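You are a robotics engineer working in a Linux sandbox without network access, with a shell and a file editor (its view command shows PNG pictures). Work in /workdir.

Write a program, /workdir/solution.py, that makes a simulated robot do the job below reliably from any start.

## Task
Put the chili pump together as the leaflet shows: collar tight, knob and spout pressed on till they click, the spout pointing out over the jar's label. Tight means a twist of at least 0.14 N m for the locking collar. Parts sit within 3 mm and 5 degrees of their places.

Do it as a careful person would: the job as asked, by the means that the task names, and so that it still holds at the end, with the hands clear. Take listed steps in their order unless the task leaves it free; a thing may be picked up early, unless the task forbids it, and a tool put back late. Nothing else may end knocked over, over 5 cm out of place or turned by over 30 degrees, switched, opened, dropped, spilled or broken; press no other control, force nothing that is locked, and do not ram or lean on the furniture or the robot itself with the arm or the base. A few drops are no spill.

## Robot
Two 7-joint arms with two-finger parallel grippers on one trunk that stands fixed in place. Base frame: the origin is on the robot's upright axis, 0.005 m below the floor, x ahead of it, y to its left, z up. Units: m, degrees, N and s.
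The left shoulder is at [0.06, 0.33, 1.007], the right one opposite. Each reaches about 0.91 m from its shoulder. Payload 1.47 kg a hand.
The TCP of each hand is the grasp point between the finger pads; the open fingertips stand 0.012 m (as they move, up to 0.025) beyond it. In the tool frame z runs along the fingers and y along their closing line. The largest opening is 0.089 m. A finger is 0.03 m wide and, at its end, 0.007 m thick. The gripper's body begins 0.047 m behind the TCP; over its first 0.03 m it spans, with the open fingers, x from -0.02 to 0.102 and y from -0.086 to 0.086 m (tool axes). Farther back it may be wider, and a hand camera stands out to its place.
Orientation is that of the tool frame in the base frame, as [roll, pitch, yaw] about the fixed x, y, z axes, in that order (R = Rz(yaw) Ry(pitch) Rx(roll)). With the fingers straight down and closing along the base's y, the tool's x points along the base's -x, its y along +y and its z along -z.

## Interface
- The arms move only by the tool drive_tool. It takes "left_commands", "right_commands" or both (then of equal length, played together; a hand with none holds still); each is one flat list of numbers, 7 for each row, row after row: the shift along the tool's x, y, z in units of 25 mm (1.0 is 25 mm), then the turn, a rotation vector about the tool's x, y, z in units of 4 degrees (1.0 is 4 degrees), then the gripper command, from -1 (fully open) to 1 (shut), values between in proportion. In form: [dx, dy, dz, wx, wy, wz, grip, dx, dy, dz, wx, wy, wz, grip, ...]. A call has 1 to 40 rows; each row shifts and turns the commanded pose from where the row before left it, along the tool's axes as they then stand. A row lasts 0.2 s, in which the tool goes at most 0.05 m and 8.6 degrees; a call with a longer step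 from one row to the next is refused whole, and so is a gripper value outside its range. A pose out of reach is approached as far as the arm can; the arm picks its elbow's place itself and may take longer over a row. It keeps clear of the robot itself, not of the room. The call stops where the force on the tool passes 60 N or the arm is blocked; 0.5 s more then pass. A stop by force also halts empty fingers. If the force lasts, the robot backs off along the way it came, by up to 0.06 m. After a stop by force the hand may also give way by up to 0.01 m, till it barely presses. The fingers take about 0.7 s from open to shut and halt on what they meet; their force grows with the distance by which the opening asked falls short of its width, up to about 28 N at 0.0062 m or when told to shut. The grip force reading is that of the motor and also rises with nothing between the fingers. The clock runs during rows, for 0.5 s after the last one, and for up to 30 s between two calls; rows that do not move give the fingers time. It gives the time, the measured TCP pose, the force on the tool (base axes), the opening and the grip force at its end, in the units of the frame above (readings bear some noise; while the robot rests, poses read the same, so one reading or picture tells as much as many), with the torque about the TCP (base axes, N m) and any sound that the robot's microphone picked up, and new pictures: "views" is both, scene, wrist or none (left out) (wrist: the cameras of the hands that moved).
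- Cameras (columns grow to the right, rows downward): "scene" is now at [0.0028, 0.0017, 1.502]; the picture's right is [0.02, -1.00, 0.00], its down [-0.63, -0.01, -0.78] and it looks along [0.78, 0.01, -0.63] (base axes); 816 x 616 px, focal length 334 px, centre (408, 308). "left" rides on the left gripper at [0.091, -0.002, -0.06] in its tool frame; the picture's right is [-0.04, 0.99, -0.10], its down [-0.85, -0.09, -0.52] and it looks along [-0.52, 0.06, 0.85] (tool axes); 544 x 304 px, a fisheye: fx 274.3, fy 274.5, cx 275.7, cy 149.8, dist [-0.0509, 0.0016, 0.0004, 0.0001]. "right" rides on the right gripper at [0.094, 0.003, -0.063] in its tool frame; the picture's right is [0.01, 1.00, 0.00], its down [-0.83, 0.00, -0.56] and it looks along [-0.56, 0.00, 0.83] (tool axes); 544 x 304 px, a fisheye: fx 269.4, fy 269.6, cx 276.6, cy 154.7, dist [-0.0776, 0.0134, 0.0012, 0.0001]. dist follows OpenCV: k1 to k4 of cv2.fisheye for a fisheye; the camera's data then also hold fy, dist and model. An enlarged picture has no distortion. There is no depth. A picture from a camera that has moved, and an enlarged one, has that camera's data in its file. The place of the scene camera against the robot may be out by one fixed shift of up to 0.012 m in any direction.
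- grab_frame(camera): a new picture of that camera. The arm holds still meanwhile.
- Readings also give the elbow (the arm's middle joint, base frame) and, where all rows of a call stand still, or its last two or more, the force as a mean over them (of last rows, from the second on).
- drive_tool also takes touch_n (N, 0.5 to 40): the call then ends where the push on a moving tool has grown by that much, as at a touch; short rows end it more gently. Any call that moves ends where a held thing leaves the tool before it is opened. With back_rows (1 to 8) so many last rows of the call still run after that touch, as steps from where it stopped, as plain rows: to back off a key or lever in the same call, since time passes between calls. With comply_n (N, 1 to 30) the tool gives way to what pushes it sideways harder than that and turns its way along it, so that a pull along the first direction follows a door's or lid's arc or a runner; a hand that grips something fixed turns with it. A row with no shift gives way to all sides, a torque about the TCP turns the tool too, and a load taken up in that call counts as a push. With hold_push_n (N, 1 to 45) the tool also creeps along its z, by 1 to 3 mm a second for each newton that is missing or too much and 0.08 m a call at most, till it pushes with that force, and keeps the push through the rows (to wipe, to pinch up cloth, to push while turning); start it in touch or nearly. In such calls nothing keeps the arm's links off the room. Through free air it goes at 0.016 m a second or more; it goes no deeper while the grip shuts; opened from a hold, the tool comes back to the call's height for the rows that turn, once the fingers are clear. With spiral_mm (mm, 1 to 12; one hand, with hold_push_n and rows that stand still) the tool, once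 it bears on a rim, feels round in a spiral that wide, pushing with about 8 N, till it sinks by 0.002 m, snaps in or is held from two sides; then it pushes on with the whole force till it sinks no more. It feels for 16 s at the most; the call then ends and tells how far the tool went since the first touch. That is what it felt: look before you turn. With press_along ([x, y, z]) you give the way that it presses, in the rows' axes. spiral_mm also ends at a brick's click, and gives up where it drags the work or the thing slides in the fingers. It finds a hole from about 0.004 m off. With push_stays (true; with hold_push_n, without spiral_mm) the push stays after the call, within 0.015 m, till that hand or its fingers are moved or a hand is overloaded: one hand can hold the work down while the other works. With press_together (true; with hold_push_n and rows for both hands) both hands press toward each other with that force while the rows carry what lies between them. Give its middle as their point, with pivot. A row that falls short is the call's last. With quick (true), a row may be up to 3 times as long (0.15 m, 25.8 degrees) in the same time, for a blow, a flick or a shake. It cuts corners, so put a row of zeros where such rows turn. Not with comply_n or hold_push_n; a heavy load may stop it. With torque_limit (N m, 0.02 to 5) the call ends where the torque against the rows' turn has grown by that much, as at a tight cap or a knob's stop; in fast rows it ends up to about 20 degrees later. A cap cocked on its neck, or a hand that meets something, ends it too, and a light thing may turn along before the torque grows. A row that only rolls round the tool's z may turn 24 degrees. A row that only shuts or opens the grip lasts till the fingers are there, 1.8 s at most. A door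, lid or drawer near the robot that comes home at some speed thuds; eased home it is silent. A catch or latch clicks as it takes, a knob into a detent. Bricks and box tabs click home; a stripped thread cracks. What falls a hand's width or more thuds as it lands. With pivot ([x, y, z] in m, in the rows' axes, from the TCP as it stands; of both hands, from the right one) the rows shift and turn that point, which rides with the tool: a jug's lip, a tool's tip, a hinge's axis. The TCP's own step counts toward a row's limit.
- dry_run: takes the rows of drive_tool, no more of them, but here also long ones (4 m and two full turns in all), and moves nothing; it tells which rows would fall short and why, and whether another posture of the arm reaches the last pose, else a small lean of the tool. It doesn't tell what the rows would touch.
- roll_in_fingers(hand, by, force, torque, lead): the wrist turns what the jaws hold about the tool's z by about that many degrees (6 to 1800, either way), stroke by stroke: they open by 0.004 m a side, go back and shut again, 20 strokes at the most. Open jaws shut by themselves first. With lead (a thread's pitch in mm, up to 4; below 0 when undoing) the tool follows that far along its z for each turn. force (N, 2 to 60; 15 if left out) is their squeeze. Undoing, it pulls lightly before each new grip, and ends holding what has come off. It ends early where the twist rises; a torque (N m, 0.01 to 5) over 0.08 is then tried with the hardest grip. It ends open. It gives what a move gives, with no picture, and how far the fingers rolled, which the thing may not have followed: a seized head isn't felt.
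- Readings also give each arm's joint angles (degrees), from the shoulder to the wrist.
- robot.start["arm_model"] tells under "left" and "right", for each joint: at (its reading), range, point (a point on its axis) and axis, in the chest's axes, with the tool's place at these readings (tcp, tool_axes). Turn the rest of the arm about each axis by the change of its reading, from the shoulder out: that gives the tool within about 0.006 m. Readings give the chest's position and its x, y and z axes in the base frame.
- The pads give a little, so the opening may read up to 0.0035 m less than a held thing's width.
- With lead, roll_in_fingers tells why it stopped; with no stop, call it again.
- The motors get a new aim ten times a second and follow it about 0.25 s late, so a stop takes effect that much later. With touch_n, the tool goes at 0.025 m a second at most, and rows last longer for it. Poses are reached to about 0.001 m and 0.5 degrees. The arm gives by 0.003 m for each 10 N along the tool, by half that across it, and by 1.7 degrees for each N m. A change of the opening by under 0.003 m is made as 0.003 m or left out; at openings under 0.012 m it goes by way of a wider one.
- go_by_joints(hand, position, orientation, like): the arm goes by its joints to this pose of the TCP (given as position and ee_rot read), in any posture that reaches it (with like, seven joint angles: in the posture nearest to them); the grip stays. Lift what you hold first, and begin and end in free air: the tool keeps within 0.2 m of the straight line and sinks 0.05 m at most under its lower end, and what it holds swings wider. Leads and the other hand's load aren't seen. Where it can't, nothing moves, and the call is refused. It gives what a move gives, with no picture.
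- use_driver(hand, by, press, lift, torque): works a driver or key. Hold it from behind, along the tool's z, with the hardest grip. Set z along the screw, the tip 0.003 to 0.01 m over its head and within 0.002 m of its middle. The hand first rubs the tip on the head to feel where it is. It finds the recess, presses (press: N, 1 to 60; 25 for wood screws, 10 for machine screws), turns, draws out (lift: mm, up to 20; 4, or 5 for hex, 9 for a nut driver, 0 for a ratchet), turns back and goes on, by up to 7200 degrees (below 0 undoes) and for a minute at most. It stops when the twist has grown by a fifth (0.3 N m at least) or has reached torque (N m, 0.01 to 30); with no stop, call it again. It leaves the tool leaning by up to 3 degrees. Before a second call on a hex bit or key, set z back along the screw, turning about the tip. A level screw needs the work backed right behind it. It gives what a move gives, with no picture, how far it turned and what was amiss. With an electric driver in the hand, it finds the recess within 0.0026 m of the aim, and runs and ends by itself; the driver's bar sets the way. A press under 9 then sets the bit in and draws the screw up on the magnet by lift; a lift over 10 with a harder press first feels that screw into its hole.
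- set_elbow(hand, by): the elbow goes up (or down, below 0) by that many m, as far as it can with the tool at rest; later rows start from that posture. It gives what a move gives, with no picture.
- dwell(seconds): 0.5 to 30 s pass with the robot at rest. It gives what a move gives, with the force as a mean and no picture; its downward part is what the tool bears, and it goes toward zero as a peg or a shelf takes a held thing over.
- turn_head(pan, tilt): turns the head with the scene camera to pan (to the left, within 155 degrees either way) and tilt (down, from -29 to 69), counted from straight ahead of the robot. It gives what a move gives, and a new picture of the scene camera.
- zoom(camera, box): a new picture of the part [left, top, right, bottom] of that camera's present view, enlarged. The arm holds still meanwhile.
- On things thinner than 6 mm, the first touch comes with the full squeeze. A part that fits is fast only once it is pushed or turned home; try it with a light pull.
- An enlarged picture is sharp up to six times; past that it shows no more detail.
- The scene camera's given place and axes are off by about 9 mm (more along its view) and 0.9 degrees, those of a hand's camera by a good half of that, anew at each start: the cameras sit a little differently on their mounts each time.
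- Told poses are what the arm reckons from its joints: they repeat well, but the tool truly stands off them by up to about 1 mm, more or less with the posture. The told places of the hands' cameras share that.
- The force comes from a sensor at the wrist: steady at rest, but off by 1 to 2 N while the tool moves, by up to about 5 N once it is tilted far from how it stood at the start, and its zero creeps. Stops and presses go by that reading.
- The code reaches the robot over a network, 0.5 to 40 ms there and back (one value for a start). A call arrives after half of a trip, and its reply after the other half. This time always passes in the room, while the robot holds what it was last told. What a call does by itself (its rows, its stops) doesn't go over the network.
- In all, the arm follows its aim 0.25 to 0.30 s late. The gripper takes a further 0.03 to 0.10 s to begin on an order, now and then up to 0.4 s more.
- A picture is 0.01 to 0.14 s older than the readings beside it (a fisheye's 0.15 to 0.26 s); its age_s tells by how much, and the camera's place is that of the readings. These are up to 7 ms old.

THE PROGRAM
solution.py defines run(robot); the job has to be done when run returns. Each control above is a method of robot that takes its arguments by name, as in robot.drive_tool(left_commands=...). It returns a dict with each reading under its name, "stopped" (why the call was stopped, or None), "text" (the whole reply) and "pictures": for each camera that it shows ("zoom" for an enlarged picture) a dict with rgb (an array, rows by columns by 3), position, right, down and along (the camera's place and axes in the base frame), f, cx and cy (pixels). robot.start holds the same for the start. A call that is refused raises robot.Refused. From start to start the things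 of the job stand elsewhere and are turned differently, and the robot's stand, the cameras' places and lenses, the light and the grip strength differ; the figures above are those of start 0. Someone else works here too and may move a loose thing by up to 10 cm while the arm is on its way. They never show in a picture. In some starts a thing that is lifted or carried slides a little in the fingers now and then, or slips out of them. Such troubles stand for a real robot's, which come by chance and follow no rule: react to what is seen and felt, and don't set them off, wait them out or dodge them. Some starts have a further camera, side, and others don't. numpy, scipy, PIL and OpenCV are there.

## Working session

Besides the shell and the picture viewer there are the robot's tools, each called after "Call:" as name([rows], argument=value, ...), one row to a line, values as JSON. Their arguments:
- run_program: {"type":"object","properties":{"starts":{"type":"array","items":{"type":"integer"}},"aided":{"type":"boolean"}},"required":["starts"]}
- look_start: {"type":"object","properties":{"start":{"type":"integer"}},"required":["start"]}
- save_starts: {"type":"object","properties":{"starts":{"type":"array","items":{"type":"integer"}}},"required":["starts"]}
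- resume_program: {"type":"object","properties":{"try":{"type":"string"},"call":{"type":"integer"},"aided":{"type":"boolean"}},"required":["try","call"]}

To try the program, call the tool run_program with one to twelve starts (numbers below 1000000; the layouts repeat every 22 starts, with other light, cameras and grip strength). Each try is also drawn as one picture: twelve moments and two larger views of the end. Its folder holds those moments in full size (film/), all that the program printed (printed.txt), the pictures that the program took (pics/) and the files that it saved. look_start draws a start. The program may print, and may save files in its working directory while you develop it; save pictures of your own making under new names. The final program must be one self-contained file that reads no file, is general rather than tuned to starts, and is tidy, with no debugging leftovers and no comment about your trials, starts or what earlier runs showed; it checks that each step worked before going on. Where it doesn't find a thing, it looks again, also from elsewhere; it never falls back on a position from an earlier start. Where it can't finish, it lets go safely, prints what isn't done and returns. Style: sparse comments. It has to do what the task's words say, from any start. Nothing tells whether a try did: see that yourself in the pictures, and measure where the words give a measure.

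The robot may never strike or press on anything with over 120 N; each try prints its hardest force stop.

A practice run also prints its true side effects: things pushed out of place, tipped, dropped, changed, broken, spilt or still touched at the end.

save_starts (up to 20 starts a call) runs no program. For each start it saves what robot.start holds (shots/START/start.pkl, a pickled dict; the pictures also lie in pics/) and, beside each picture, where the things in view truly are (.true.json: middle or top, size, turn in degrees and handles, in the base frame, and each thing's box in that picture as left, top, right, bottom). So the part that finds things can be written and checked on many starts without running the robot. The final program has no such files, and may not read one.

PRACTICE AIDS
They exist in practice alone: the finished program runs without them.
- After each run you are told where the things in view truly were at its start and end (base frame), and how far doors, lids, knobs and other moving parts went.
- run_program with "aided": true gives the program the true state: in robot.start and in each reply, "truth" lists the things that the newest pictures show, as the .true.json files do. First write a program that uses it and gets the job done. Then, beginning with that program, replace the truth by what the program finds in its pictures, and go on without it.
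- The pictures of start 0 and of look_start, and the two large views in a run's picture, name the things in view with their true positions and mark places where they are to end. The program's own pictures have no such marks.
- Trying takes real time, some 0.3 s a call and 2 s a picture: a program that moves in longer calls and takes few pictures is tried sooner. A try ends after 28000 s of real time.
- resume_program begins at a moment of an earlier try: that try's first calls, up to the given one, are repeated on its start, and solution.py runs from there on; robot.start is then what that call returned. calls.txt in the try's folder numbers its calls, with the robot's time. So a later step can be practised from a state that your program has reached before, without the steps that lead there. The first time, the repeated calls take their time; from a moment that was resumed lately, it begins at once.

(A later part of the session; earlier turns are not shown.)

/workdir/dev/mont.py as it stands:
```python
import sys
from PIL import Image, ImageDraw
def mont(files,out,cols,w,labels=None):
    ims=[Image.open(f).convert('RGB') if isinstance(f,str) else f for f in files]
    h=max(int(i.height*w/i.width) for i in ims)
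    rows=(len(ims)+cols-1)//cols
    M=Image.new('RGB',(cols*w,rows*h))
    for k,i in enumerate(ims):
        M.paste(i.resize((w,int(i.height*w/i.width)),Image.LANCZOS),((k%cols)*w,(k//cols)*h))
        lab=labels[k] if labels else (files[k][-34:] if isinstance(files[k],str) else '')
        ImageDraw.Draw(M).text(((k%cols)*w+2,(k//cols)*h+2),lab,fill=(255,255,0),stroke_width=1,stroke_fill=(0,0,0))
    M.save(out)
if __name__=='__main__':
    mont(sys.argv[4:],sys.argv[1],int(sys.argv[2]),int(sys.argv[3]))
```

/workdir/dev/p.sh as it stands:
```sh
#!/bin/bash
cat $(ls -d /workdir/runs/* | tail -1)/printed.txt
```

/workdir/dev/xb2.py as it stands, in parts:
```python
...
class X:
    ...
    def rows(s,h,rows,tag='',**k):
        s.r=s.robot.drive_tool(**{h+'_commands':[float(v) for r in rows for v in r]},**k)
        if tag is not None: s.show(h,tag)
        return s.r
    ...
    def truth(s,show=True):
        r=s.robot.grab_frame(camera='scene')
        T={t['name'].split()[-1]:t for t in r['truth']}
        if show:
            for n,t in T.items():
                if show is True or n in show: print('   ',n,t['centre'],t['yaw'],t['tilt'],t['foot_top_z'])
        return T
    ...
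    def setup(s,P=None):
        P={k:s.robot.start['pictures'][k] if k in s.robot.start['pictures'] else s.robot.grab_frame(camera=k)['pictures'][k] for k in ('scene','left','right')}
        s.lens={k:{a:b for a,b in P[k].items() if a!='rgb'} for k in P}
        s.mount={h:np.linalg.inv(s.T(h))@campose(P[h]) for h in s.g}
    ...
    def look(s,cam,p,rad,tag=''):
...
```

```bash
cd /workdir; dev/p.sh | head -12 | cut -c1-430; tail -1 runs/012*/calls.txt
```

```text
move t 32.5 right [0.5931, 0.0124, 0.9248] [179.8, -0.1, 100.1] F [0.0, 0.0, -6.8] M [-0.02, 0.14, 0.01] w 0.0321 27.9 []
    body [0.618, 0.016, 0.856] 100.0 0 [0.774, 0.937]
move t 34.9 right [0.593, 0.013, 0.9081] [179.8, 0.0, 99.8] F [0.1, 0.7, -5.3] M [0.0, -0.05, 0.05] w 0.0321 27.8 []
    jar [0.618, 0.017, 0.803] 100.0 0 [0.74, 0.865]
    body [0.617, 0.017, 0.839] 100.0 0 [0.757, 0.921]
goal [0.5934 0.0127 0.91  ] [-180.    0.  100.]
    jar [0.618, 0.017, 0.803] 100.0 0 [0.74, 0.865]
    body [0.618, 0.017, 0.838] 100.0 0 [0.757, 0.919]
grip t 44.8 right [0.6178, -0.2774, 0.8498] [179.9, 0.3, 20.0] F [0.1, 0.0, -0.5] M [0.03, 0.01, 0.0] w 0.0081 27.8 []
move t 47.5 right [0.6166, -0.2774, 1.0496] [179.9, 0.4, 20.0] F [-0.4, 0.1, -1.4] M [-0.03, -0.07, 0.0] w 0.0081 27.8 []
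top [0.5934 0.0127 0.919 ]
move t 52.1 right [0.5929, 0.012, 1.0247] [180.0, -0.3, 20.0] F [-0.3, -0.2, -1.2] M [0.03, -0.04, 0.0] w 0.0081 27.7 []
75 87.7 s zoom
```

```bash
cd /workdir; grep -n "" runs/012*/calls.txt | sed -n 50,60p | tr '\n' ';'; cd runs/012_start3/pics; set -- *zoom.png; python3 ../../../dev/mont.py ../../../view/a.png 4 400 ${@:4:1} ${@:6:2} ${@:9:1}; cd /workdir
cat > dev/e5.py <<'E'
def run(robot):
    x=X(robot); x.setup(); h='right'
    for i in range(10):
        x.rows(h,[[0,0,.04,0,0,0,1]]*2+[[0]*6+[1]]*2); x.truth(['plunger'])
        if x.r['right_force'][2]>25: break
    x.look('scene',[.593,.012,.92],.04)
    for i in range(6):
        x.rows(h,[[0,0,-.06,0,0,0,1]]*2+[[0]*6+[1]]*2); x.truth(['plunger'])
E
cat src/*.py dev/xb2.py dev/e5.py > solution.py
```

```text
50:50 52.1 s zoom;51:51 53.8 s drive_tool;52:52 53.8 s grab_frame;53:53 53.8 s zoom;54:54 60.3 s drive_tool;55:55 60.3 s grab_frame;56:56 61.3 s drive_tool;57:57 62.6 s drive_tool;58:58 62.6 s grab_frame;59:59 62.6 s zoom;60:60 63.8 s drive_tool;
```

View /workdir/view/a.png

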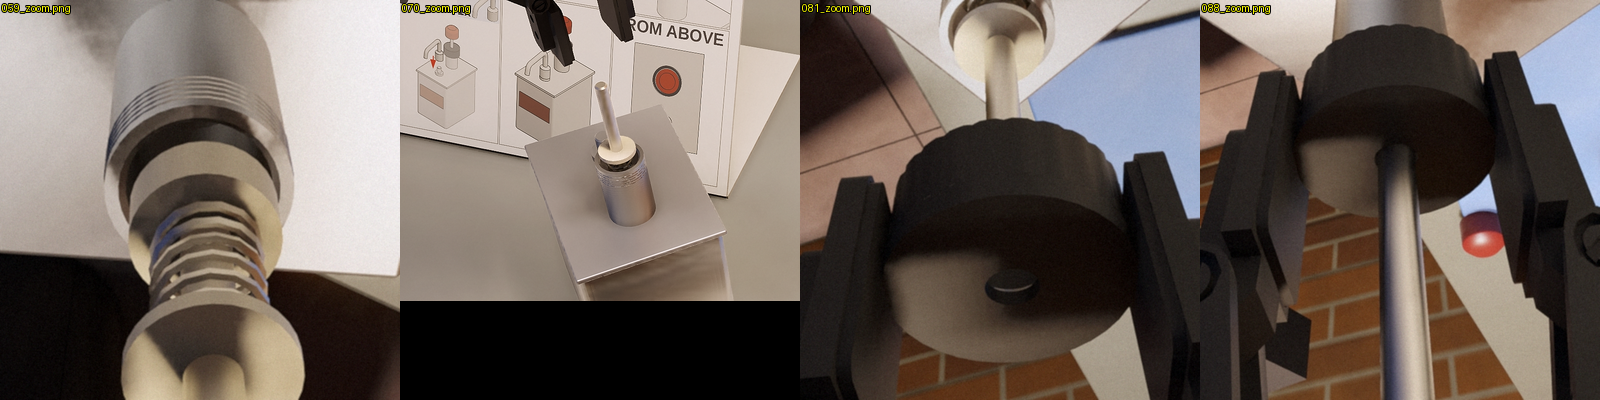

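```bash
cd /workdir && ls . dev src && cat src/a_geom.py
```

```text
.:
dev
pics
runs
shots
solution.py
src
start0
view

dev:
e1.py
e2.py
e3.py
e4.py
e5.py
fing.pkl
fing.py
fing2.py
geo.py
lib.py
mont.py
mounts.pkl
p.sh
tab.py
xb2.py
xbase.py

src:
a_geom.py
b_shapes.py
c_fit.py
"""Assembles the chili pump: body, plunger, collar, knob and spout, in the leaflet's order.

Parts are found by matching their outlines in the pictures, and every move is checked
against a model of the arms and of what was seen. Units: metres, degrees, newtons.
"""
import itertools

import cv2
import numpy as np
from scipy.spatial.transform import Rotation

UP = np.array([0.0, 0.0, 1.0])


# ---------------------------------------------------------------- poses

def pose(rot=None, at=(0, 0, 0)):
    T = np.eye(4)
    T[:3, 3] = at
    if rot is not None:
        T[:3, :3] = rot
    return T


def shift(x=0.0, y=0.0, z=0.0):
    return pose(at=(x, y, z))


def turn(axis, degrees):
    c, s = np.cos(np.radians(degrees)), np.sin(np.radians(degrees))
    i, j = {'x': (1, 2), 'y': (2, 0), 'z': (0, 1)}[axis]
    T = np.eye(4)
    T[i, i], T[i, j], T[j, i], T[j, j] = c, -s, s, c
    return T


def inv(T):
    return np.linalg.inv(T)


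def apply(T, points):
    return np.asarray(points) @ T[:3, :3].T + T[:3, 3]


def norm(v):
    return np.sqrt(np.sum(np.square(v), axis=-1))


def unit(v):
    return np.asarray(v) / (norm(v)[..., None] + 1e-12)


def wrap(degrees):
    return (degrees + 180) % 360 - 180


def heading(v):
    return np.degrees(np.arctan2(v[1], v[0]))


def angle(a, b):
    return np.degrees(np.arccos(np.clip(np.sum(unit(a) * unit(b), axis=-1), -1, 1)))


def rotation(vector):
    return Rotation.from_rotvec(vector).as_matrix()


def rotvec(R):
    return Rotation.from_matrix(R).as_rotvec()


def swing(a, b):
    """The shortest rotation vector that takes direction a to direction b."""
    return unit(np.cross(a, b)) * np.radians(angle(a, b))


def nudged(T, step):
    return pose(rotation(step[3:]) @ T[:3, :3], T[:3, 3] + step[:3])


def offset(T, origin):
    return np.r_[T[:3, 3] - origin[:3, 3], rotvec(T[:3, :3] @ origin[:3, :3].T)]


def levelled(T):
    return pose(rotation(swing(T[:3, 2], UP)) @ T[:3, :3], T[:3, 3])


# ---------------------------------------------------------------- shapes

class Shape:
    """Boxes and cylinders, with sample points of the edges that a camera can see on them."""

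    def __init__(self, spacing):
        self.spacing = spacing
        self.frames = np.zeros((0, 4, 4))
        self.halves = np.zeros((0, 3))
        self.round = np.zeros(0, bool)
        self.edges = np.zeros((0, 7))  # point, direction, signed radius of a limb about it

    def solid(self, T, half, is_round=False):
        self.frames = np.concatenate([self.frames, [inv(T)]])
        self.halves = np.vstack([self.halves, half])
        self.round = np.append(self.round, is_round)
        return self

    def line(self, a, b, radius=0.0):
        a, b = np.array(a, float), np.array(b, float)
        n = max(1, round(norm(b - a) / self.spacing))
        rows = [[*(a + (b - a) * (i + 0.5) / n), *unit(b - a), radius] for i in range(n)]
        self.edges = np.vstack([self.edges, rows])
        return self

    def ring(self, radius, z, x=0.0, y=0.0):
        turns = np.linspace(0, 2 * np.pi, max(12, round(2 * np.pi * radius / self.spacing)), endpoint=False)
        rows = [[x + radius * c, y + radius * s, z, -s, c, 0, 0] for c, s in zip(np.cos(turns), np.sin(turns))]
        self.edges = np.vstack([self.edges, rows])
        return self

    def rectangle(self, half_x, half_y, z, y=0.0, corner=0.003):
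        for s in (-1, 1):
            self.line((s * half_x, y - half_y + corner, z), (s * half_x, y + half_y - corner, z))
            self.line((corner - half_x, y + s * half_y, z), (half_x - corner, y + s * half_y, z))
        return self

    def block(self, xs, ys, zs):
        ends = np.array([xs, ys, zs], float)
        return self.solid(shift(*ends.mean(1)), np.ptp(ends, axis=1) / 2)

    def rod(self, a, b, radius, outline=True):
        a, b = np.array(a, float), np.array(b, float)
        self.solid(pose(rotation(swing(UP, b - a)), (a + b) / 2), [radius, radius, norm(b - a) / 2], True)
        return self.line(a, b, radius).line(a, b, -radius) if outline else self

    def drum(self, radius, low, high, x=0.0, y=0.0):
        return self.rod((x, y, low), (x, y, high), radius).ring(radius, low, x, y).ring(radius, high, x, y)

    def local(self, points):
        return points @ self.frames[:, :3, :3].transpose(0, 2, 1) + self.frames[:, None, :3, 3]

    def distance(self, points):
        """Signed distance of points, given in the shape's frame."""
        p = np.abs(self.local(points))
        p[self.round, :, 0] = np.hypot(p[self.round, :, 0], p[self.round, :, 1])
        p[self.round, :, 1] = -1
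        p -= self.halves[:, None]
        return (norm(np.maximum(p, 0)) + np.minimum(p.max(-1), 0)).min(0)

    def hides(self, points, eye, grow):
        p = self.local(points)
        d = self.local(eye[None]) - p
        d[np.abs(d) < 1e-9] = 1e-9
        half = np.maximum(self.halves + grow, 1e-4)[:, None]
        near, far = (-np.sign(d) * half - p) / d, (np.sign(d) * half - p) / d
        flat_p, flat_d = p[self.round, :, :2], d[self.round, :, :2]
        a, b = (flat_d ** 2).sum(-1), (flat_p * flat_d).sum(-1)
        root = np.sqrt(np.maximum(b * b - a * ((flat_p ** 2).sum(-1) - half[self.round, :, 0] ** 2), 0))
        near[self.round, :, :2] = ((-b - root) / a)[..., None]
        far[self.round, :, :2] = ((-b + root) / a)[..., None]
        return (np.minimum(far.min(-1), 1) > np.maximum(near.max(-1), 0)).any(0)

    def outline(self, eye):
        """Edge points as seen from the eye; those of round limbs move to the silhouette."""
        points, along, radius = self.edges[:, :3], self.edges[:, 3:6], self.edges[:, 6:]
        toward = eye - points
        toward -= along * (toward * along).sum(1, keepdims=True)
        sine = np.minimum(np.abs(radius) / (norm(toward)[:, None] + 1e-9), 1)
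        toward = unit(toward)
        return points + np.abs(radius) * sine * toward + radius * np.sqrt(1 - sine ** 2) * np.cross(along, toward)

    def skin(self, spacing):
        """Points all over the surface."""
        found = []
        for frame, half, is_round in zip(self.frames, self.halves, self.round):
            xs, ys, zs = (np.linspace(-h, h, int(np.ceil(2 * h / spacing)) + 1) for h in half)
            if is_round:
                turns = np.linspace(0, 2 * np.pi, max(6, int(2 * np.pi * half[0] / spacing)), endpoint=False)
                p = [(half[0] * np.cos(a), half[0] * np.sin(a), z) for a in turns for z in zs]
                p = np.array(p + [(0, 0, -half[2]), (0, 0, half[2])])
            else:
                p = np.array(list(itertools.product(xs, ys, zs)))
                p = p[(np.abs(p) > half - 1e-9).any(1)]
            found.append(apply(inv(frame), p))
        found = np.vstack(found)
        return found[self.distance(found) > -0.001]


class Thing:
    """A shape at a pose, with how far that pose may be off (x, y, z, then degrees about them)."""

    def __init__(self, name, shape, T, doubt=(0.01, 0.01, 0.01, 10, 10, 10)):
        self.name, self.shape, self.pose, self.doubt = name, shape, T, doubt

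    @property
    def at(self):
        return self.pose[:3, 3]

    def point(self, local):
        return apply(self.pose, local)

    def distance(self, points):
        return self.shape.distance(apply(inv(self.pose), points))

    def hides(self, points, eye, grow):
        back = inv(self.pose)
        return self.shape.hides(apply(back, points), apply(back, eye), grow)
```

```bash
cd /workdir && cat src/b_shapes.py src/c_fit.py
```

```text
# Each part's frame has z up as assembled. The label, the nipple and the spout lie toward -y.
JAR_HEIGHT = 0.125
LIP, PLATE_UNDER, PLATE_TOP, BARREL_TOP = 0.103, 0.109, 0.112, 0.162
BARREL_Y, NIPPLE_Y = 0.025, -0.035
NIPPLE_FOOT, NIPPLE_TOP = 0.117, 0.130
PLUNGER_LENGTH = 0.100
BOARD_TOP = 0.010
SPOUT_PATH = np.array([(0, y, z) for y, z in [
    (0, 24), (0, 44.3), (-1.1, 49.3), (-4.1, 53.3), (-8.5, 55.8), (-13.5, 56.2),
    (-53.4, 51.1), (-57.1, 50), (-60.1, 47.9), (-62.4, 45), (-63.7, 41.5), (-66, 30)]]) / 1000


def jar_shape():
    shape = Shape(0.003).block((-0.048, 0.048), (-0.068, 0.068), (0, 0.003))
    shape.rectangle(0.0498, 0.0698, 0.1245, corner=0.006).rectangle(0.0479, 0.0679, 0.1245, corner=0.006)
    shape.rectangle(0.05, 0.07, 0.0005, corner=0.006)
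    for s in (-1, 1):
        shape.block((s * 0.0498, s * 0.0479), (-0.067, 0.067), (0, 0.1245))
        shape.block((-0.047, 0.047), (s * 0.0698, s * 0.0679), (0, 0.1245))
        for t, side in itertools.product((-1, 1), repeat=2):
            shape.line((s * 0.045, t * 0.065, 0.003), (s * 0.045, t * 0.065, 0.122), side * 0.005)
            shape.rod((s * 0.0435, t * 0.0635, 0), (s * 0.0435, t * 0.0635, 0.122), 0.0068, False)
    return shape


def body_shape():
    shape = Shape(0.004).block((-0.0277, 0.0277), (-0.0517, 0.0477), (0, 0.0137))
    shape.rectangle(0.0277, 0.0497, 0.0005, -0.002).rectangle(0.0277, 0.0497, 0.0137, -0.002)
    shape.rod((0, BARREL_Y, 0.014), (0, BARREL_Y, LIP), 0.016).rod((0, NIPPLE_Y, 0.014), (0, NIPPLE_Y, LIP), 0.007)
    shape.block((-0.046, 0.046), (-0.066, 0.066), (LIP, PLATE_UNDER))
    shape.block((-0.0517, 0.0517), (-0.0717, 0.0717), (PLATE_UNDER + 0.0003, PLATE_TOP - 0.0003))
    shape.rectangle(0.0517, 0.0717, PLATE_UNDER + 0.0003).rectangle(0.0517, 0.0717, PLATE_TOP - 0.0003)
    shape.spacing = 0.002
    shape.drum(0.016, PLATE_TOP, BARREL_TOP, 0, BARREL_Y).ring(0.0128, BARREL_TOP, 0, BARREL_Y)
    shape.spacing = 0.0015
    shape.drum(0.011, PLATE_TOP, NIPPLE_FOOT, 0, NIPPLE_Y)
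    shape.rod((0, NIPPLE_Y, NIPPLE_FOOT), (0, NIPPLE_Y, NIPPLE_TOP - 0.001), 0.006)
    return shape.ring(0.006, NIPPLE_FOOT, 0, NIPPLE_Y).ring(0.0057, NIPPLE_TOP, 0, NIPPLE_Y)


def plunger_shape():
    shape = Shape(0.002).drum(0.012, 0.0005, 0.010).drum(0.012, 0.042, 0.045)
    shape.rod((0, 0, 0.010), (0, 0, 0.042), 0.0085, False)
    return shape.rod((0, 0, 0.045), (0, 0, 0.099), 0.004).ring(0.0036, 0.0996)


def collar_shape():
    return Shape(0.002).drum(0.022, 0, 0.019).ring(0.0046, 0.019).ring(0.017, 0)


def knob_shape():
    return Shape(0.002).drum(0.018, 0, 0.0175).rod((0, 0, 0.0175), (0, 0, 0.022), 0.011, False).ring(0.005, 0)


def spout_shape():
    shape = Shape(0.002).drum(0.011, 0, 0.020).ring(0.0077, 0).rod((0, 0, 0.02), (0, 0, 0.024), 0.006, False)
    for a, b in zip(SPOUT_PATH, SPOUT_PATH[1:]):
        shape.rod(a, b, 0.00495)
    return shape


def fingertip(width):
    """How far the fingertips stand beyond the TCP: they swing on links as they close."""
    return np.sqrt(0.055 ** 2 - (width / 2 - 0.009) ** 2) - 0.030


def finger_outline(width):
    shape, tip = Shape(0.0011), fingertip(width)
    for s in (-1, 1):
        pad, plate, back = s * width / 2, s * (width / 2 + 0.00691), s * (width / 2 + 0.01391)
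        shape.block((-0.014, 0.015), (pad + s * 0.0003, plate), (tip - 0.044, tip - 0.0015))
        shape.line((-0.01434, pad, tip - 0.036), (-0.01434, pad, tip - 0.006))
        shape.line((-0.011, pad, tip - 0.00036), (0.011, pad, tip - 0.00036))
        shape.line((0.01607, plate, tip - 0.014), (0.01607, plate, tip - 0.004))
        shape.line((0.015, pad + s * 0.0025, tip - 0.0003), (0.015, pad + s * 0.006, tip - 0.0003))
        shape.line((0.008, back, tip - 0.028), (0.008, back, tip - 0.012))
        shape.line((0.007, pad + s * 0.010, tip - 0.0092), (0.007, pad + s * 0.0135, tip - 0.0092))
    return shape


SHAPES = {'jar': jar_shape(), 'body': body_shape(), 'plunger': plunger_shape(),
          'collar': collar_shape(), 'knob': knob_shape(), 'spout': spout_shape()}


# ---------------------------------------------------------------- fitting shapes to pictures

class View:
    """A picture without distortion. Views from one stand share a camera, whose pose may be refined."""

    def __init__(self, picture, camera, screens=()):
        self.rgb = np.ascontiguousarray(picture['rgb'])
        self.f = picture['f']
        self.centre = np.array([picture['cx'], picture['cy']]) - 0.5
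        self.size = np.array(self.rgb.shape[1::-1])
        self.camera = camera
        self.screens = list(screens)
        self.blurs = {}

    def blurred(self, sigma):
        if sigma not in self.blurs:
            self.blurs[sigma] = cv2.GaussianBlur(np.sqrt(self.rgb.astype(np.float32) + 10) * 22, (0, 0), sigma)
        return self.blurs[sigma]

    def project(self, points):
        p = (np.asarray(points) - self.camera.at) @ self.camera.pose[:3, :3]
        depth = np.maximum(p[..., 2], 1e-4)
        return p[..., :2] / depth[..., None] * self.f + self.centre, depth

    def rays(self, pixels):
        flat = (np.asarray(pixels) - self.centre) / self.f
        return np.concatenate([flat, np.ones_like(flat[..., :1])], -1) @ self.camera.pose[:3, :3].T

    def on_level(self, pixels, z):
        rays = self.rays(pixels)
        return self.camera.at + rays * ((z - self.camera.at[2]) / np.minimum(rays[..., 2], -1e-3))[..., None]

    def holds(self, pixels, margin=3):
        return ((pixels > margin) & (pixels < self.size - 1 - margin)).all(-1)

    def sample(self, image, pixels):
        maps = np.asarray(pixels, np.float32).reshape(len(pixels), -1, 2)
        got = cv2.remap(image, maps, None, cv2.INTER_LINEAR, borderMode=cv2.BORDER_REPLICATE)
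        return got.reshape(*pixels.shape[:-1], -1)

    def trace(self, thing, others=()):
        """The thing's visible edge points: their numbers, places, pixels, picture normals and depths."""
        eye = apply(inv(thing.pose), self.camera.at)
        local = thing.shape.outline(eye)
        points = thing.point(local)
        pixels, depth = self.project(points)
        along = self.project(points + 1e-4 * thing.shape.edges[:, 3:6] @ thing.pose[:3, :3].T)[0] - pixels
        keep = np.flatnonzero(self.holds(pixels) & (norm(along) > 0.25e-4 * self.f / depth))
        keep = keep[~thing.shape.hides(local[keep], eye, -0.0003)]
        for other in [*others, *self.screens]:
            if other.name != thing.name and len(keep):
                keep = keep[~other.hides(points[keep], self.camera.at, -0.0002)]
        return keep, points[keep], pixels[keep], unit(along[keep])[:, ::-1] * [1, -1], depth[keep]

    def edges_near(self, pixels, normals, reach):
        """The four strongest edges that cross each normal within reach: offsets (pixels) and strengths."""
        step = 1 if reach < 16 else 2 if reach < 48 else 4
        ticks = np.arange(-int(reach / step) - 3, int(reach / step) + 4) * step
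        along = normals[:, None, None, ::-1] * [1, -1] * (np.arange(-2, 3) * 1.5 * step)[:, None, None]
        grid = pixels[:, None, None] + along + normals[:, None, None] * ticks[:, None]
        strip = self.sample(self.blurred(0.7 * step), grid)
        across = norm(strip[:, :, 2:].mean(1) - strip[:, :, :-2].mean(1))
        askew = norm(strip[:, 3:, 1:-1].mean(1) - strip[:, :2, 1:-1].mean(1)) / 2.25
        left, mid, right = across[:, :-2], across[:, 1:-1], across[:, 2:]
        strength = mid ** 2 / (mid ** 2 + 8 ** 2) * (1 + mid / (mid + 60)) / 1.5
        strength *= (mid > left) & (mid >= right) & (mid > 3)
        strength *= np.exp(-(askew[:, 1:-1] / (0.45 * mid + 0.5)) ** 2)
        place = ticks[2:-2] + step * 0.5 * (right - left) / np.maximum(2 * mid - left - right, 1e-6)
        best = np.argsort(-strength, axis=1)[:, :4]
        strength = np.take_along_axis(strength, best, 1)
        return np.take_along_axis(place, best, 1) * (strength > 0), strength

    def support(self, thing, others=()):
        """How many edge points of the thing should show, and how many of them do."""
        _, _, pixels, normals, depth = self.trace(thing, others)
        if not len(pixels):
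            return np.zeros(2)
        tolerance = 0.8 + 0.0004 * self.f / np.median(depth)
        place, strength = self.edges_near(pixels, normals, tolerance + 2)
        return np.array([len(pixels), np.minimum((strength * (np.abs(place) < tolerance)).max(1) / 0.35, 1).sum()])


def agreement(thing, views, others=()):
    expected, met = sum(view.support(thing, others) for view in views)
    return met / (expected + 8)


def fit(things, views, reaches=(0.008, 0.004, 0.002, 0.001), others=()):
    """Moves things and cameras, as far as their doubts allow, till the outlines lie on the pictures' edges."""
    free = list(things) + list({id(view.camera): view.camera for view in views}.values())
    column = {id(item): 6 * k for k, item in enumerate(free)}
    priors = [item.pose for item in free]
    stiffness = 1 / np.concatenate([np.r_[item.doubt[:3], np.radians(item.doubt[3:])] + 1e-7 for item in free]) ** 2
    for reach in reaches:
        rows = []
        for view, thing in itertools.product(views, things):
            _, points, pixels, normals, depth = view.trace(thing, [*things, *others])
            if len(points) < 6:
                continue
            scale = view.f / np.median(depth)
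            place, strength = view.edges_near(pixels, normals, reach * scale + 1.5)
            slant = ((pixels - view.centre) * normals).sum(1) / view.f
            slope = np.c_[normals, -slant] @ view.camera.pose[:3, :3].T * (view.f / depth)[:, None]
            jacobian = np.zeros((len(points), 6 * len(free)))
            for item, sign in ((thing, 1), (view.camera, -1)):
                k = column[id(item)]
                jacobian[:, k:k + 6] = sign * np.c_[slope, np.cross(points - item.at, slope)]
            rows.append((jacobian, place, strength, np.full(len(points), scale)))
        if not rows:
            return
        jacobian, place, strength, scale = (np.concatenate(part) for part in zip(*rows))
        drift = np.concatenate([offset(item.pose, prior) for item, prior in zip(free, priors)])
        step = np.zeros_like(drift)
        for share in (0.7, 0.7, 0.5, 0.5, 0.35, 0.35, 0.25, 0.25):
            width = (reach * scale + 1.5) * share
            likely = strength * np.exp(-0.5 * ((place - (jacobian @ step)[:, None]) / width[:, None]) ** 2)
            total = likely.sum(1)
            target = (likely * place).sum(1) / (total + 1e-9)
            weight = total / (total + 0.25) / (2 * width) ** 2
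            step = np.linalg.solve(jacobian.T @ (jacobian * weight[:, None]) + np.diag(stiffness),
                                   jacobian.T @ (weight * target) - stiffness * drift)
        for k, item in enumerate(free):
            item.pose = nudged(item.pose, step[6 * k:6 * k + 6])
```

```bash
cd /workdir && cat dev/xb2.py dev/e4.py dev/e5.py dev/lib.py dev/p.sh
```

```text
import json,pickle
np.set_printoptions(precision=4,suppress=True,linewidth=170)
DOWN=turn('y',180)
def tool(p,az=0,tilt=0,roll=180): return shift(*p)@turn('z',az)@turn('y',-tilt)@DOWN@turn('z',roll)
def campose(c):
    U,_,V=np.linalg.svd(np.array([c['right'],c['down'],c['along']]).T); return pose(U@V,c['position'])
Rot=Rotation
def fmt(T): return f"{T[:3,3].round(4)} {Rotation.from_matrix(T[:3,:3]).as_euler('xyz',degrees=True).round(1)}"
class X:
    def __init__(s,robot):
        s.robot=robot; s.r=robot.start; s.g={'left':-1,'right':-1}; s.n=0; s.log=[]
        for h in s.g:
            if s.r[h+'_finger_force']>8: s.g[h]=1
            else: s.g[h]=float(np.clip(1-2*s.r[h+'_gripper_width']/0.089,-1,1))
    def T(s,h): return pose(Rot.from_euler('xyz',s.r[h+'_ee_rot'],degrees=True).as_matrix(),s.r[h+'_position'])
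    def show(s,h,tag=''):
        r=s.r
        extra=[l for l in r['text'].split('\n') if not l.startswith(('left_','right_','chest','head','time_s','truth','left joints','right joints'))]
        print(tag,'t',r['time_s'],h,r[h+'_position'],r[h+'_ee_rot'],'F',r[h+'_force'],'M',r[h+'_torque'],'w',r[h+'_gripper_width'],r[h+'_finger_force'],[e.split('; the commanded')[0] for e in extra])
    def rows(s,h,rows,tag='',**k):
        s.r=s.robot.drive_tool(**{h+'_commands':[float(v) for r in rows for v in r]},**k)
        if tag is not None: s.show(h,tag)
        return s.r
    def move(s,h,T,step=0.02,turn=7,tag='move',**k):
        A=s.T(h); rv=Rot.from_matrix(A[:3,:3].T@T[:3,:3]).as_rotvec(); d=T[:3,3]-A[:3,3]
        n=int(max(1,np.ceil(np.linalg.norm(d)/step),np.ceil(np.degrees(np.linalg.norm(rv))/turn)))
        rows=[]
        for i in range(n):
            R=A[:3,:3]@Rot.from_rotvec(rv*i/n).as_matrix()
            rows.append([*(R.T@d/n/0.025),*(np.degrees(rv)/n/4),s.g[h]])
        for i in range(0,n,40):
            s.rows(h,rows[i:i+40],tag,**k)
            if s.r['stopped']: break
        return s.r
    def shift(s,h,d,**k):
        T=s.T(h); T[:3,3]+=d; return s.move(h,T,**k)
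    def grip(s,h,w,tag='grip'):
        s.g[h]=float(np.clip(1-2*w/0.089,-1,1)); return s.rows(h,[[0]*6+[s.g[h]]],tag)
    def truth(s,show=True):
        r=s.robot.grab_frame(camera='scene')
        T={t['name'].split()[-1]:t for t in r['truth']}
        if show:
            for n,t in T.items():
                if show is True or n in show: print('   ',n,t['centre'],t['yaw'],t['tilt'],t['foot_top_z'])
        return T
    def keep(s,cam,c,tag):
        c=dict(c); c['cam']=cam; c['tag']=tag; c['tools']={h:s.T(h) for h in s.g}; c['w']={h:s.r[h+'_gripper_width'] for h in s.g}; c['q']={h:s.r[h+'_joint angles'] for h in s.g}
        c['rgb']=cv2.imencode('.png',c['rgb'])[1]
        s.log.append(c); pickle.dump(s.log,open('log.pkl','wb'))
    def grab(s,cam,tag=''):
        c=s.robot.grab_frame(camera=cam)['pictures'][cam]; s.keep(cam,c,tag); return c
    def zoom(s,cam,box,tag=''):
        r=s.robot.zoom(camera=cam,box=[float(b) for b in box]); c=r['pictures']['zoom']; s.keep(cam,c,tag); s.ztext=r['text']; return c
    def setup(s,P=None):
        P={k:s.robot.start['pictures'][k] if k in s.robot.start['pictures'] else s.robot.grab_frame(camera=k)['pictures'][k] for k in ('scene','left','right')}
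        s.lens={k:{a:b for a,b in P[k].items() if a!='rgb'} for k in P}
        s.mount={h:np.linalg.inv(s.T(h))@campose(P[h]) for h in s.g}
    def campose(s,cam): return campose(s.lens[cam]) if cam=='scene' else s.T(cam)@s.mount[cam]
    def look(s,cam,p,rad,tag=''):
        c=s.lens[cam]; q=(np.linalg.inv(s.campose(cam))@np.r_[p,1])[:3]
        n=q[:2]/q[2]; h=max(rad/q[2],(272 if cam!='scene' else 308)/6/c['f'])
        if cam=='scene':
            lo=(n-[h*816/616,h])*c['f']+[c['cx'],c['cy']]; hi=(n+[h*816/616,h])*c['f']+[c['cx'],c['cy']]
        else:
            pts=n+h*np.array([[-1,-1],[1,-1],[1,1],[-1,1]])
            r=np.linalg.norm(pts,axis=1); t=np.arctan(r); d=t*(1+sum(k*t**(2*i+2) for i,k in enumerate(c['dist'])))
            uv=pts*(d/r)[:,None]*[c['f'],c['fy']]+[c['cx'],c['cy']]
            lo=[max(uv[0,0],uv[3,0]),max(uv[0,1],uv[1,1])]; hi=[min(uv[1,0],uv[2,0]),min(uv[2,1],uv[3,1])]
            lo=np.maximum(lo,0); hi=np.minimum(hi,[544,304])
        z=s.zoom(cam,[*lo,*hi],tag)
        return z
    def aim(s,h,p,dist,az,tilt,roll=0):
        T=tool([0,0,0],az,tilt,roll); C=T@s.mount[h]
        T[:3,3]=np.array(p)-C[:3,3]-dist*C[:3,2]
        return T
    def joints(s,h,T,like):
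        s.r=s.robot.go_by_joints(hand=h,position=T[:3,3].tolist(),orientation=Rot.from_matrix(T[:3,:3]).as_euler('xyz',degrees=True).tolist(),like=like); s.show(h,'joints'); print(s.r[h+'_joint angles'])
    def q(s,h): print('   q',s.r[h+'_joint angles'],s.r[h+'_elbow'])
    def things(s):
        T=s.truth(False); return {n:Thing(n,SHAPES[n],shift(*T[n]['centre'][:2],T[n]['foot_top_z'][0])@turn('z',T[n]['yaw'])) for n in T if n in SHAPES}
def run(robot):
    x=X(robot); x.setup(); h='right'
    x.move('left',tool([.35,.4,1.08],roll=0),tag=None)
    T=x.things(); body,jar=T['body'],T['jar']
    b=body.point([0,BARREL_Y,BARREL_TOP-.012])
    x.joints(h,tool(b+[-.1,-.05,.12],20),[20,0,0,90,0,90,0])
    x.grip(h,.055,None); x.move(h,tool(b+[0,0,.05],68),tag=None)
    x.move(h,tool(b,68),tag=None)
    x.grip(h,0)
    x.shift(h,[0,0,.135]); x.truth(['body'])
    G=inv(body.pose)@tool(b,68); goal=jar.pose@shift(z=JAR_HEIGHT-PLATE_UNDER)
    x.move(h,shift(z=.13)@goal@G,tag=None)
    x.move(h,shift(z=.015)@goal@G); x.truth(['body'])
    x.move(h,shift(z=-.003)@goal@G,step=.002,touch_n=8); x.truth(['body','jar']); print('goal',fmt(goal@G))
    x.grip(h,.06,None); x.shift(h,[0,0,.06],tag=None); x.truth(['body','jar']); x.look('scene',apply(goal,[0,0,.11]),.1)
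    p=T['plunger'].point([0,0,.1])
    x.grip(h,.04,None); x.move(h,tool(p+[0,0,.12],20),tag=None); x.move(h,tool(p,20),tag=None); x.grip(h,0); x.shift(h,[0,0,.2]); x.look('scene',p+[0,0,.15],.05); x.look(h,p+[0,0,.14],.04)
    T=x.things(); top=T['body'].point([0,BARREL_Y,BARREL_TOP]); print('top',top)
    x.move(h,tool(top+[0,0,.125],20),tag=None);x.move(h,tool(top+[0,0,.105],20)); x.look(h,top,.03)
    x.move(h,tool(top+[0,0,.03],20),step=.003,touch_n=4); x.truth(['plunger']); x.look('scene',top,.05)
    x.rows(h,[[0]*6+[1]]*10,hold_push_n=8,spiral_mm=3); x.truth(['plunger','body'])
    x.grip(h,.03,None); x.shift(h,[0,0,.06],tag=None); x.truth(['plunger']); x.look('scene',top,.05)
    p=T['collar'].point([0,0,.027])
    x.grip(h,.06,None); x.move(h,tool(p+[0,0,.22],60),tag=None); x.move(h,tool(p,60),tag=None); x.grip(h,0); x.shift(h,[0,0,.24]); x.truth(['collar'])
    T=x.things(); top=T['plunger'].point([0,0,.1]); print('rod',top)
    x.move(h,tool(top+[0,0,.05],60),tag=None);x.move(h,tool(top+[0,0,.032],60)); x.look(h,top,.04)
    x.move(h,tool(top+[0,0,-.05],60),step=.003,touch_n=4); x.truth(['collar']); x.look('scene',top,.05)
    x.rows(h,[[0]*6+[1]]*10,hold_push_n=8,spiral_mm=3); x.truth(['plunger','collar']); x.look(h,top-[0,0,.03],.04)
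def run(robot):
    x=X(robot); x.setup(); h='right'
    for i in range(10):
        x.rows(h,[[0,0,.04,0,0,0,1]]*2+[[0]*6+[1]]*2); x.truth(['plunger'])
        if x.r['right_force'][2]>25: break
    x.look('scene',[.593,.012,.92],.04)
    for i in range(6):
        x.rows(h,[[0,0,-.06,0,0,0,1]]*2+[[0]*6+[1]]*2); x.truth(['plunger'])
import glob,pickle,json,sys,os
for f in sorted(glob.glob('/workdir/src/*.py')): exec(compile(open(f).read(),f,'exec'))
from PIL import Image
sys.path.insert(0,'/workdir/dev')
from mont import mont
np.set_printoptions(precision=4,suppress=True,linewidth=170)
def campose(c):
    U,_,V=np.linalg.svd(np.array([c['right'],c['down'],c['along']]).T); return pose(U@V,c['position'])
def loadlog(d):
    L=pickle.load(open(d+'/log.pkl','rb'))
    for c in L: c['rgb']=cv2.imdecode(c['rgb'],1)
    return L
def draw(view,things,others=(),k=1):
    im=cv2.resize(view.rgb,None,fx=k,fy=k,interpolation=cv2.INTER_CUBIC)
    for t in things:
        _,_,px,n,_=view.trace(t,[*things,*others])
        for p in px: cv2.circle(im,tuple(int(v) for v in np.round(((p+.5)*k-.5)*16)),16,(0,255,0),-1,cv2.LINE_AA,4)
    return Image.fromarray(im)
#!/bin/bash
cat $(ls -d /workdir/runs/* | tail -1)/printed.txt
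```

Call:
resume_program(try="012_start3", call=55, aided=true)

```text
start 3: the program ran to its end; ended at 78 s after 35 calls; force stops 0; side effects: chili body is still touched; picture: runs/013_start3/film.png
truly, at the start (base frame, m): pump jar middle [0.618, 0.017, 0.803], turned 100.0 degrees; pump body middle [0.59, -0.163, 0.831], turned 68.0 degrees; pump plunger middle [0.618, -0.277, 0.8], turned -96.0 degrees; locking collar middle [0.512, -0.245, 0.76], turned -152.0 degrees; plunger knob middle [0.482, -0.298, 0.762], turned -166.0 degrees; pump spout middle [0.594, -0.413, 0.753], turned -118.0 degrees; pump parts board middle [0.581, -0.245, 0.758], turned -108.0 degrees
truly, at the end (base frame, m): pump jar middle [0.61, 0.04, 0.803], turned 90.0 degrees; pump body middle [0.61, 0.041, 0.838], turned 90.0 degrees; pump plunger middle [0.618, -0.278, 0.8], turned -109.0 degrees; locking collar middle [0.512, -0.245, 0.76], turned -152.0 degrees; plunger knob middle [0.482, -0.298, 0.762], turned -166.0 degrees; pump spout middle [0.594, -0.413, 0.753], turned -118.0 degrees; pump parts board middle [0.581, -0.245, 0.758], turned -108.0 degrees; pump leaflet middle [0.9, 0.074, 0.873], turned -121.0 degrees
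1.4, -2.2, 4.1] M [0.16, -0.1, 0.02] w 0.0 22.5 []
    plunger [0.618, -0.278, 0.8] -109.0 0 [0.75, 0.85]
 t 60.4 right [0.5956, 0.0068, 0.8952] [-177.9, -1.4, 19.9] F [-1.5, -2.8, 5.7] M [0.22, -0.11, 0.02] w 0.0 22.4 []
    plunger [0.618, -0.278, 0.8] -109.0 0 [0.75, 0.85]
 t 61.7 right [0.5963, 0.0062, 0.8945] [-177.8, -1.5, 19.9] F [-1.4, -3.4, 7.9] M [0.25, -0.11, 0.03] w 0.0 21.8 []
    plunger [0.618, -0.278, 0.8] -109.0 0 [0.75, 0.85]
 t 63.1 right [0.5963, 0.0062, 0.8945] [-177.8, -1.5, 19.8] F [-1.8, -3.8, 10.1] M [0.22, -0.07, 0.03] w 0.0 21.9 []
    plunger [0.618, -0.278, 0.8] -109.0 0 [0.75, 0.85]
 t 64.4 right [0.5964, 0.0062, 0.8945] [-177.8, -1.5, 19.8] F [-3.1, -4.7, 12.7] M [0.22, -0.01, 0.02] w 0.0 21.9 []
    plunger [0.618, -0.278, 0.8] -109.0 0 [0.75, 0.85]
 t 65.8 right [0.5964, 0.0061, 0.8944] [-177.8, -1.5, 19.8] F [-4.2, -5.5, 15.4] M [0.18, 0.08, 0.02] w 0.0 22.4 []
    plunger [0.618, -0.278, 0.8] -109.0 0 [0.75, 0.85]
 t 67.2 right [0.5964, 0.0061, 0.8944] [-177.8, -1.5, 19.8] F [-5.5, -6.4, 18.1] M [0.18, 0.11, 0.03] w 0.0 21.9 []
    plunger [0.618, -0.278, 0.8] -109.0 0 [0.75, 0.85]
 t 68.5 right [0.5964, 0.0061, 0.8944] [-177.7, -1.5, 19.8] F [-7.1, -7.4, 20.8] M [0.15, 0.17, 0.02] w 0.0 21.9 []
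    plunger [0.618, -0.278, 0.8] -109.0 0 [0.75, 0.85]
 t 69.9 right [0.5964, 0.0061, 0.8943] [-177.7, -1.5, 19.8] F [-8.3, -8.3, 23.7] M [0.14, 0.21, 0.02] w 0.0 21.9 []
    plunger [0.618, -0.278, 0.8] -109.0 0 [0.75, 0.85]
 t 71.3 right [0.5964, 0.0061, 0.8943] [-177.7, -1.5, 19.8] F [-6.4, -6.9, 19.6] M [0.18, 0.12, 0.01] w 0.0 22.0 []
    plunger [0.618, -0.278, 0.8] -109.0 0 [0.75, 0.85]
 t 72.7 right [0.5964, 0.0062, 0.8944] [-177.7, -1.5, 19.8] F [-4.5, -5.7, 15.5] M [0.22, 0.07, 0.03] w 0.0 21.9 []
    plunger [0.618, -0.278, 0.8] -109.0 0 [0.75, 0.85]
 t 74.0 right [0.5964, 0.0062, 0.8944] [-177.8, -1.5, 19.8] F [-2.3, -4.5, 11.4] M [0.28, 0.01, 0.02] w 0.0 22.3 []
    plunger [0.618, -0.278, 0.8] -109.0 0 [0.75, 0.85]
 t 75.4 right [0.5965, 0.0062, 0.8944] [-177.8, -1.4, 19.8] F [-0.5, -3.0, 7.2] M [0.26, -0.08, 0.0] w 0.0 21.8 []
    plunger [0.618, -0.278, 0.8] -109.0 0 [0.75, 0.85]
 t 76.7 right [0.5962, 0.006, 0.8946] [-178.0, -1.2, 19.7] F [1.1, -1.9, 3.1] M [0.17, -0.06, -0.03] w 0.0 22.3 []
    plunger [0.618, -0.278, 0.8] -109.0 0 [0.75, 0.85]
 t 78.1 right [0.5954, 0.0059, 0.8948] [-178.1, -1.0, 19.7] F [1.2, -2.0, 1.4] M [0.12, -0.04, -0.03] w 0.0 22.8 []
    plunger [0.618, -0.278, 0.8] -109.0 0 [0.75, 0.85]
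```

```bash
cd /workdir && cat runs/012_start3/calls.txt | cut -c1-110 | tail -32
```

```text
44 47.5 s drive_tool
45 47.5 s zoom
46 47.6 s zoom
47 47.6 s grab_frame
48 51.1 s drive_tool
49 52.1 s drive_tool
50 52.1 s zoom
51 53.8 s drive_tool
52 53.8 s grab_frame
53 53.8 s zoom
54 60.3 s drive_tool
55 60.3 s grab_frame
56 61.3 s drive_tool
57 62.6 s drive_tool
58 62.6 s grab_frame
59 62.6 s zoom
60 63.8 s drive_tool
61 67.2 s drive_tool
62 70.1 s drive_tool
63 71.6 s drive_tool
64 74.7 s drive_tool
65 74.7 s grab_frame
66 74.7 s grab_frame
67 78.0 s drive_tool
68 78.8 s drive_tool
69 78.8 s zoom
70 84.5 s drive_tool
71 84.5 s grab_frame
72 84.5 s zoom
73 87.7 s drive_tool
74 87.7 s grab_frame
75 87.7 s zoom
```

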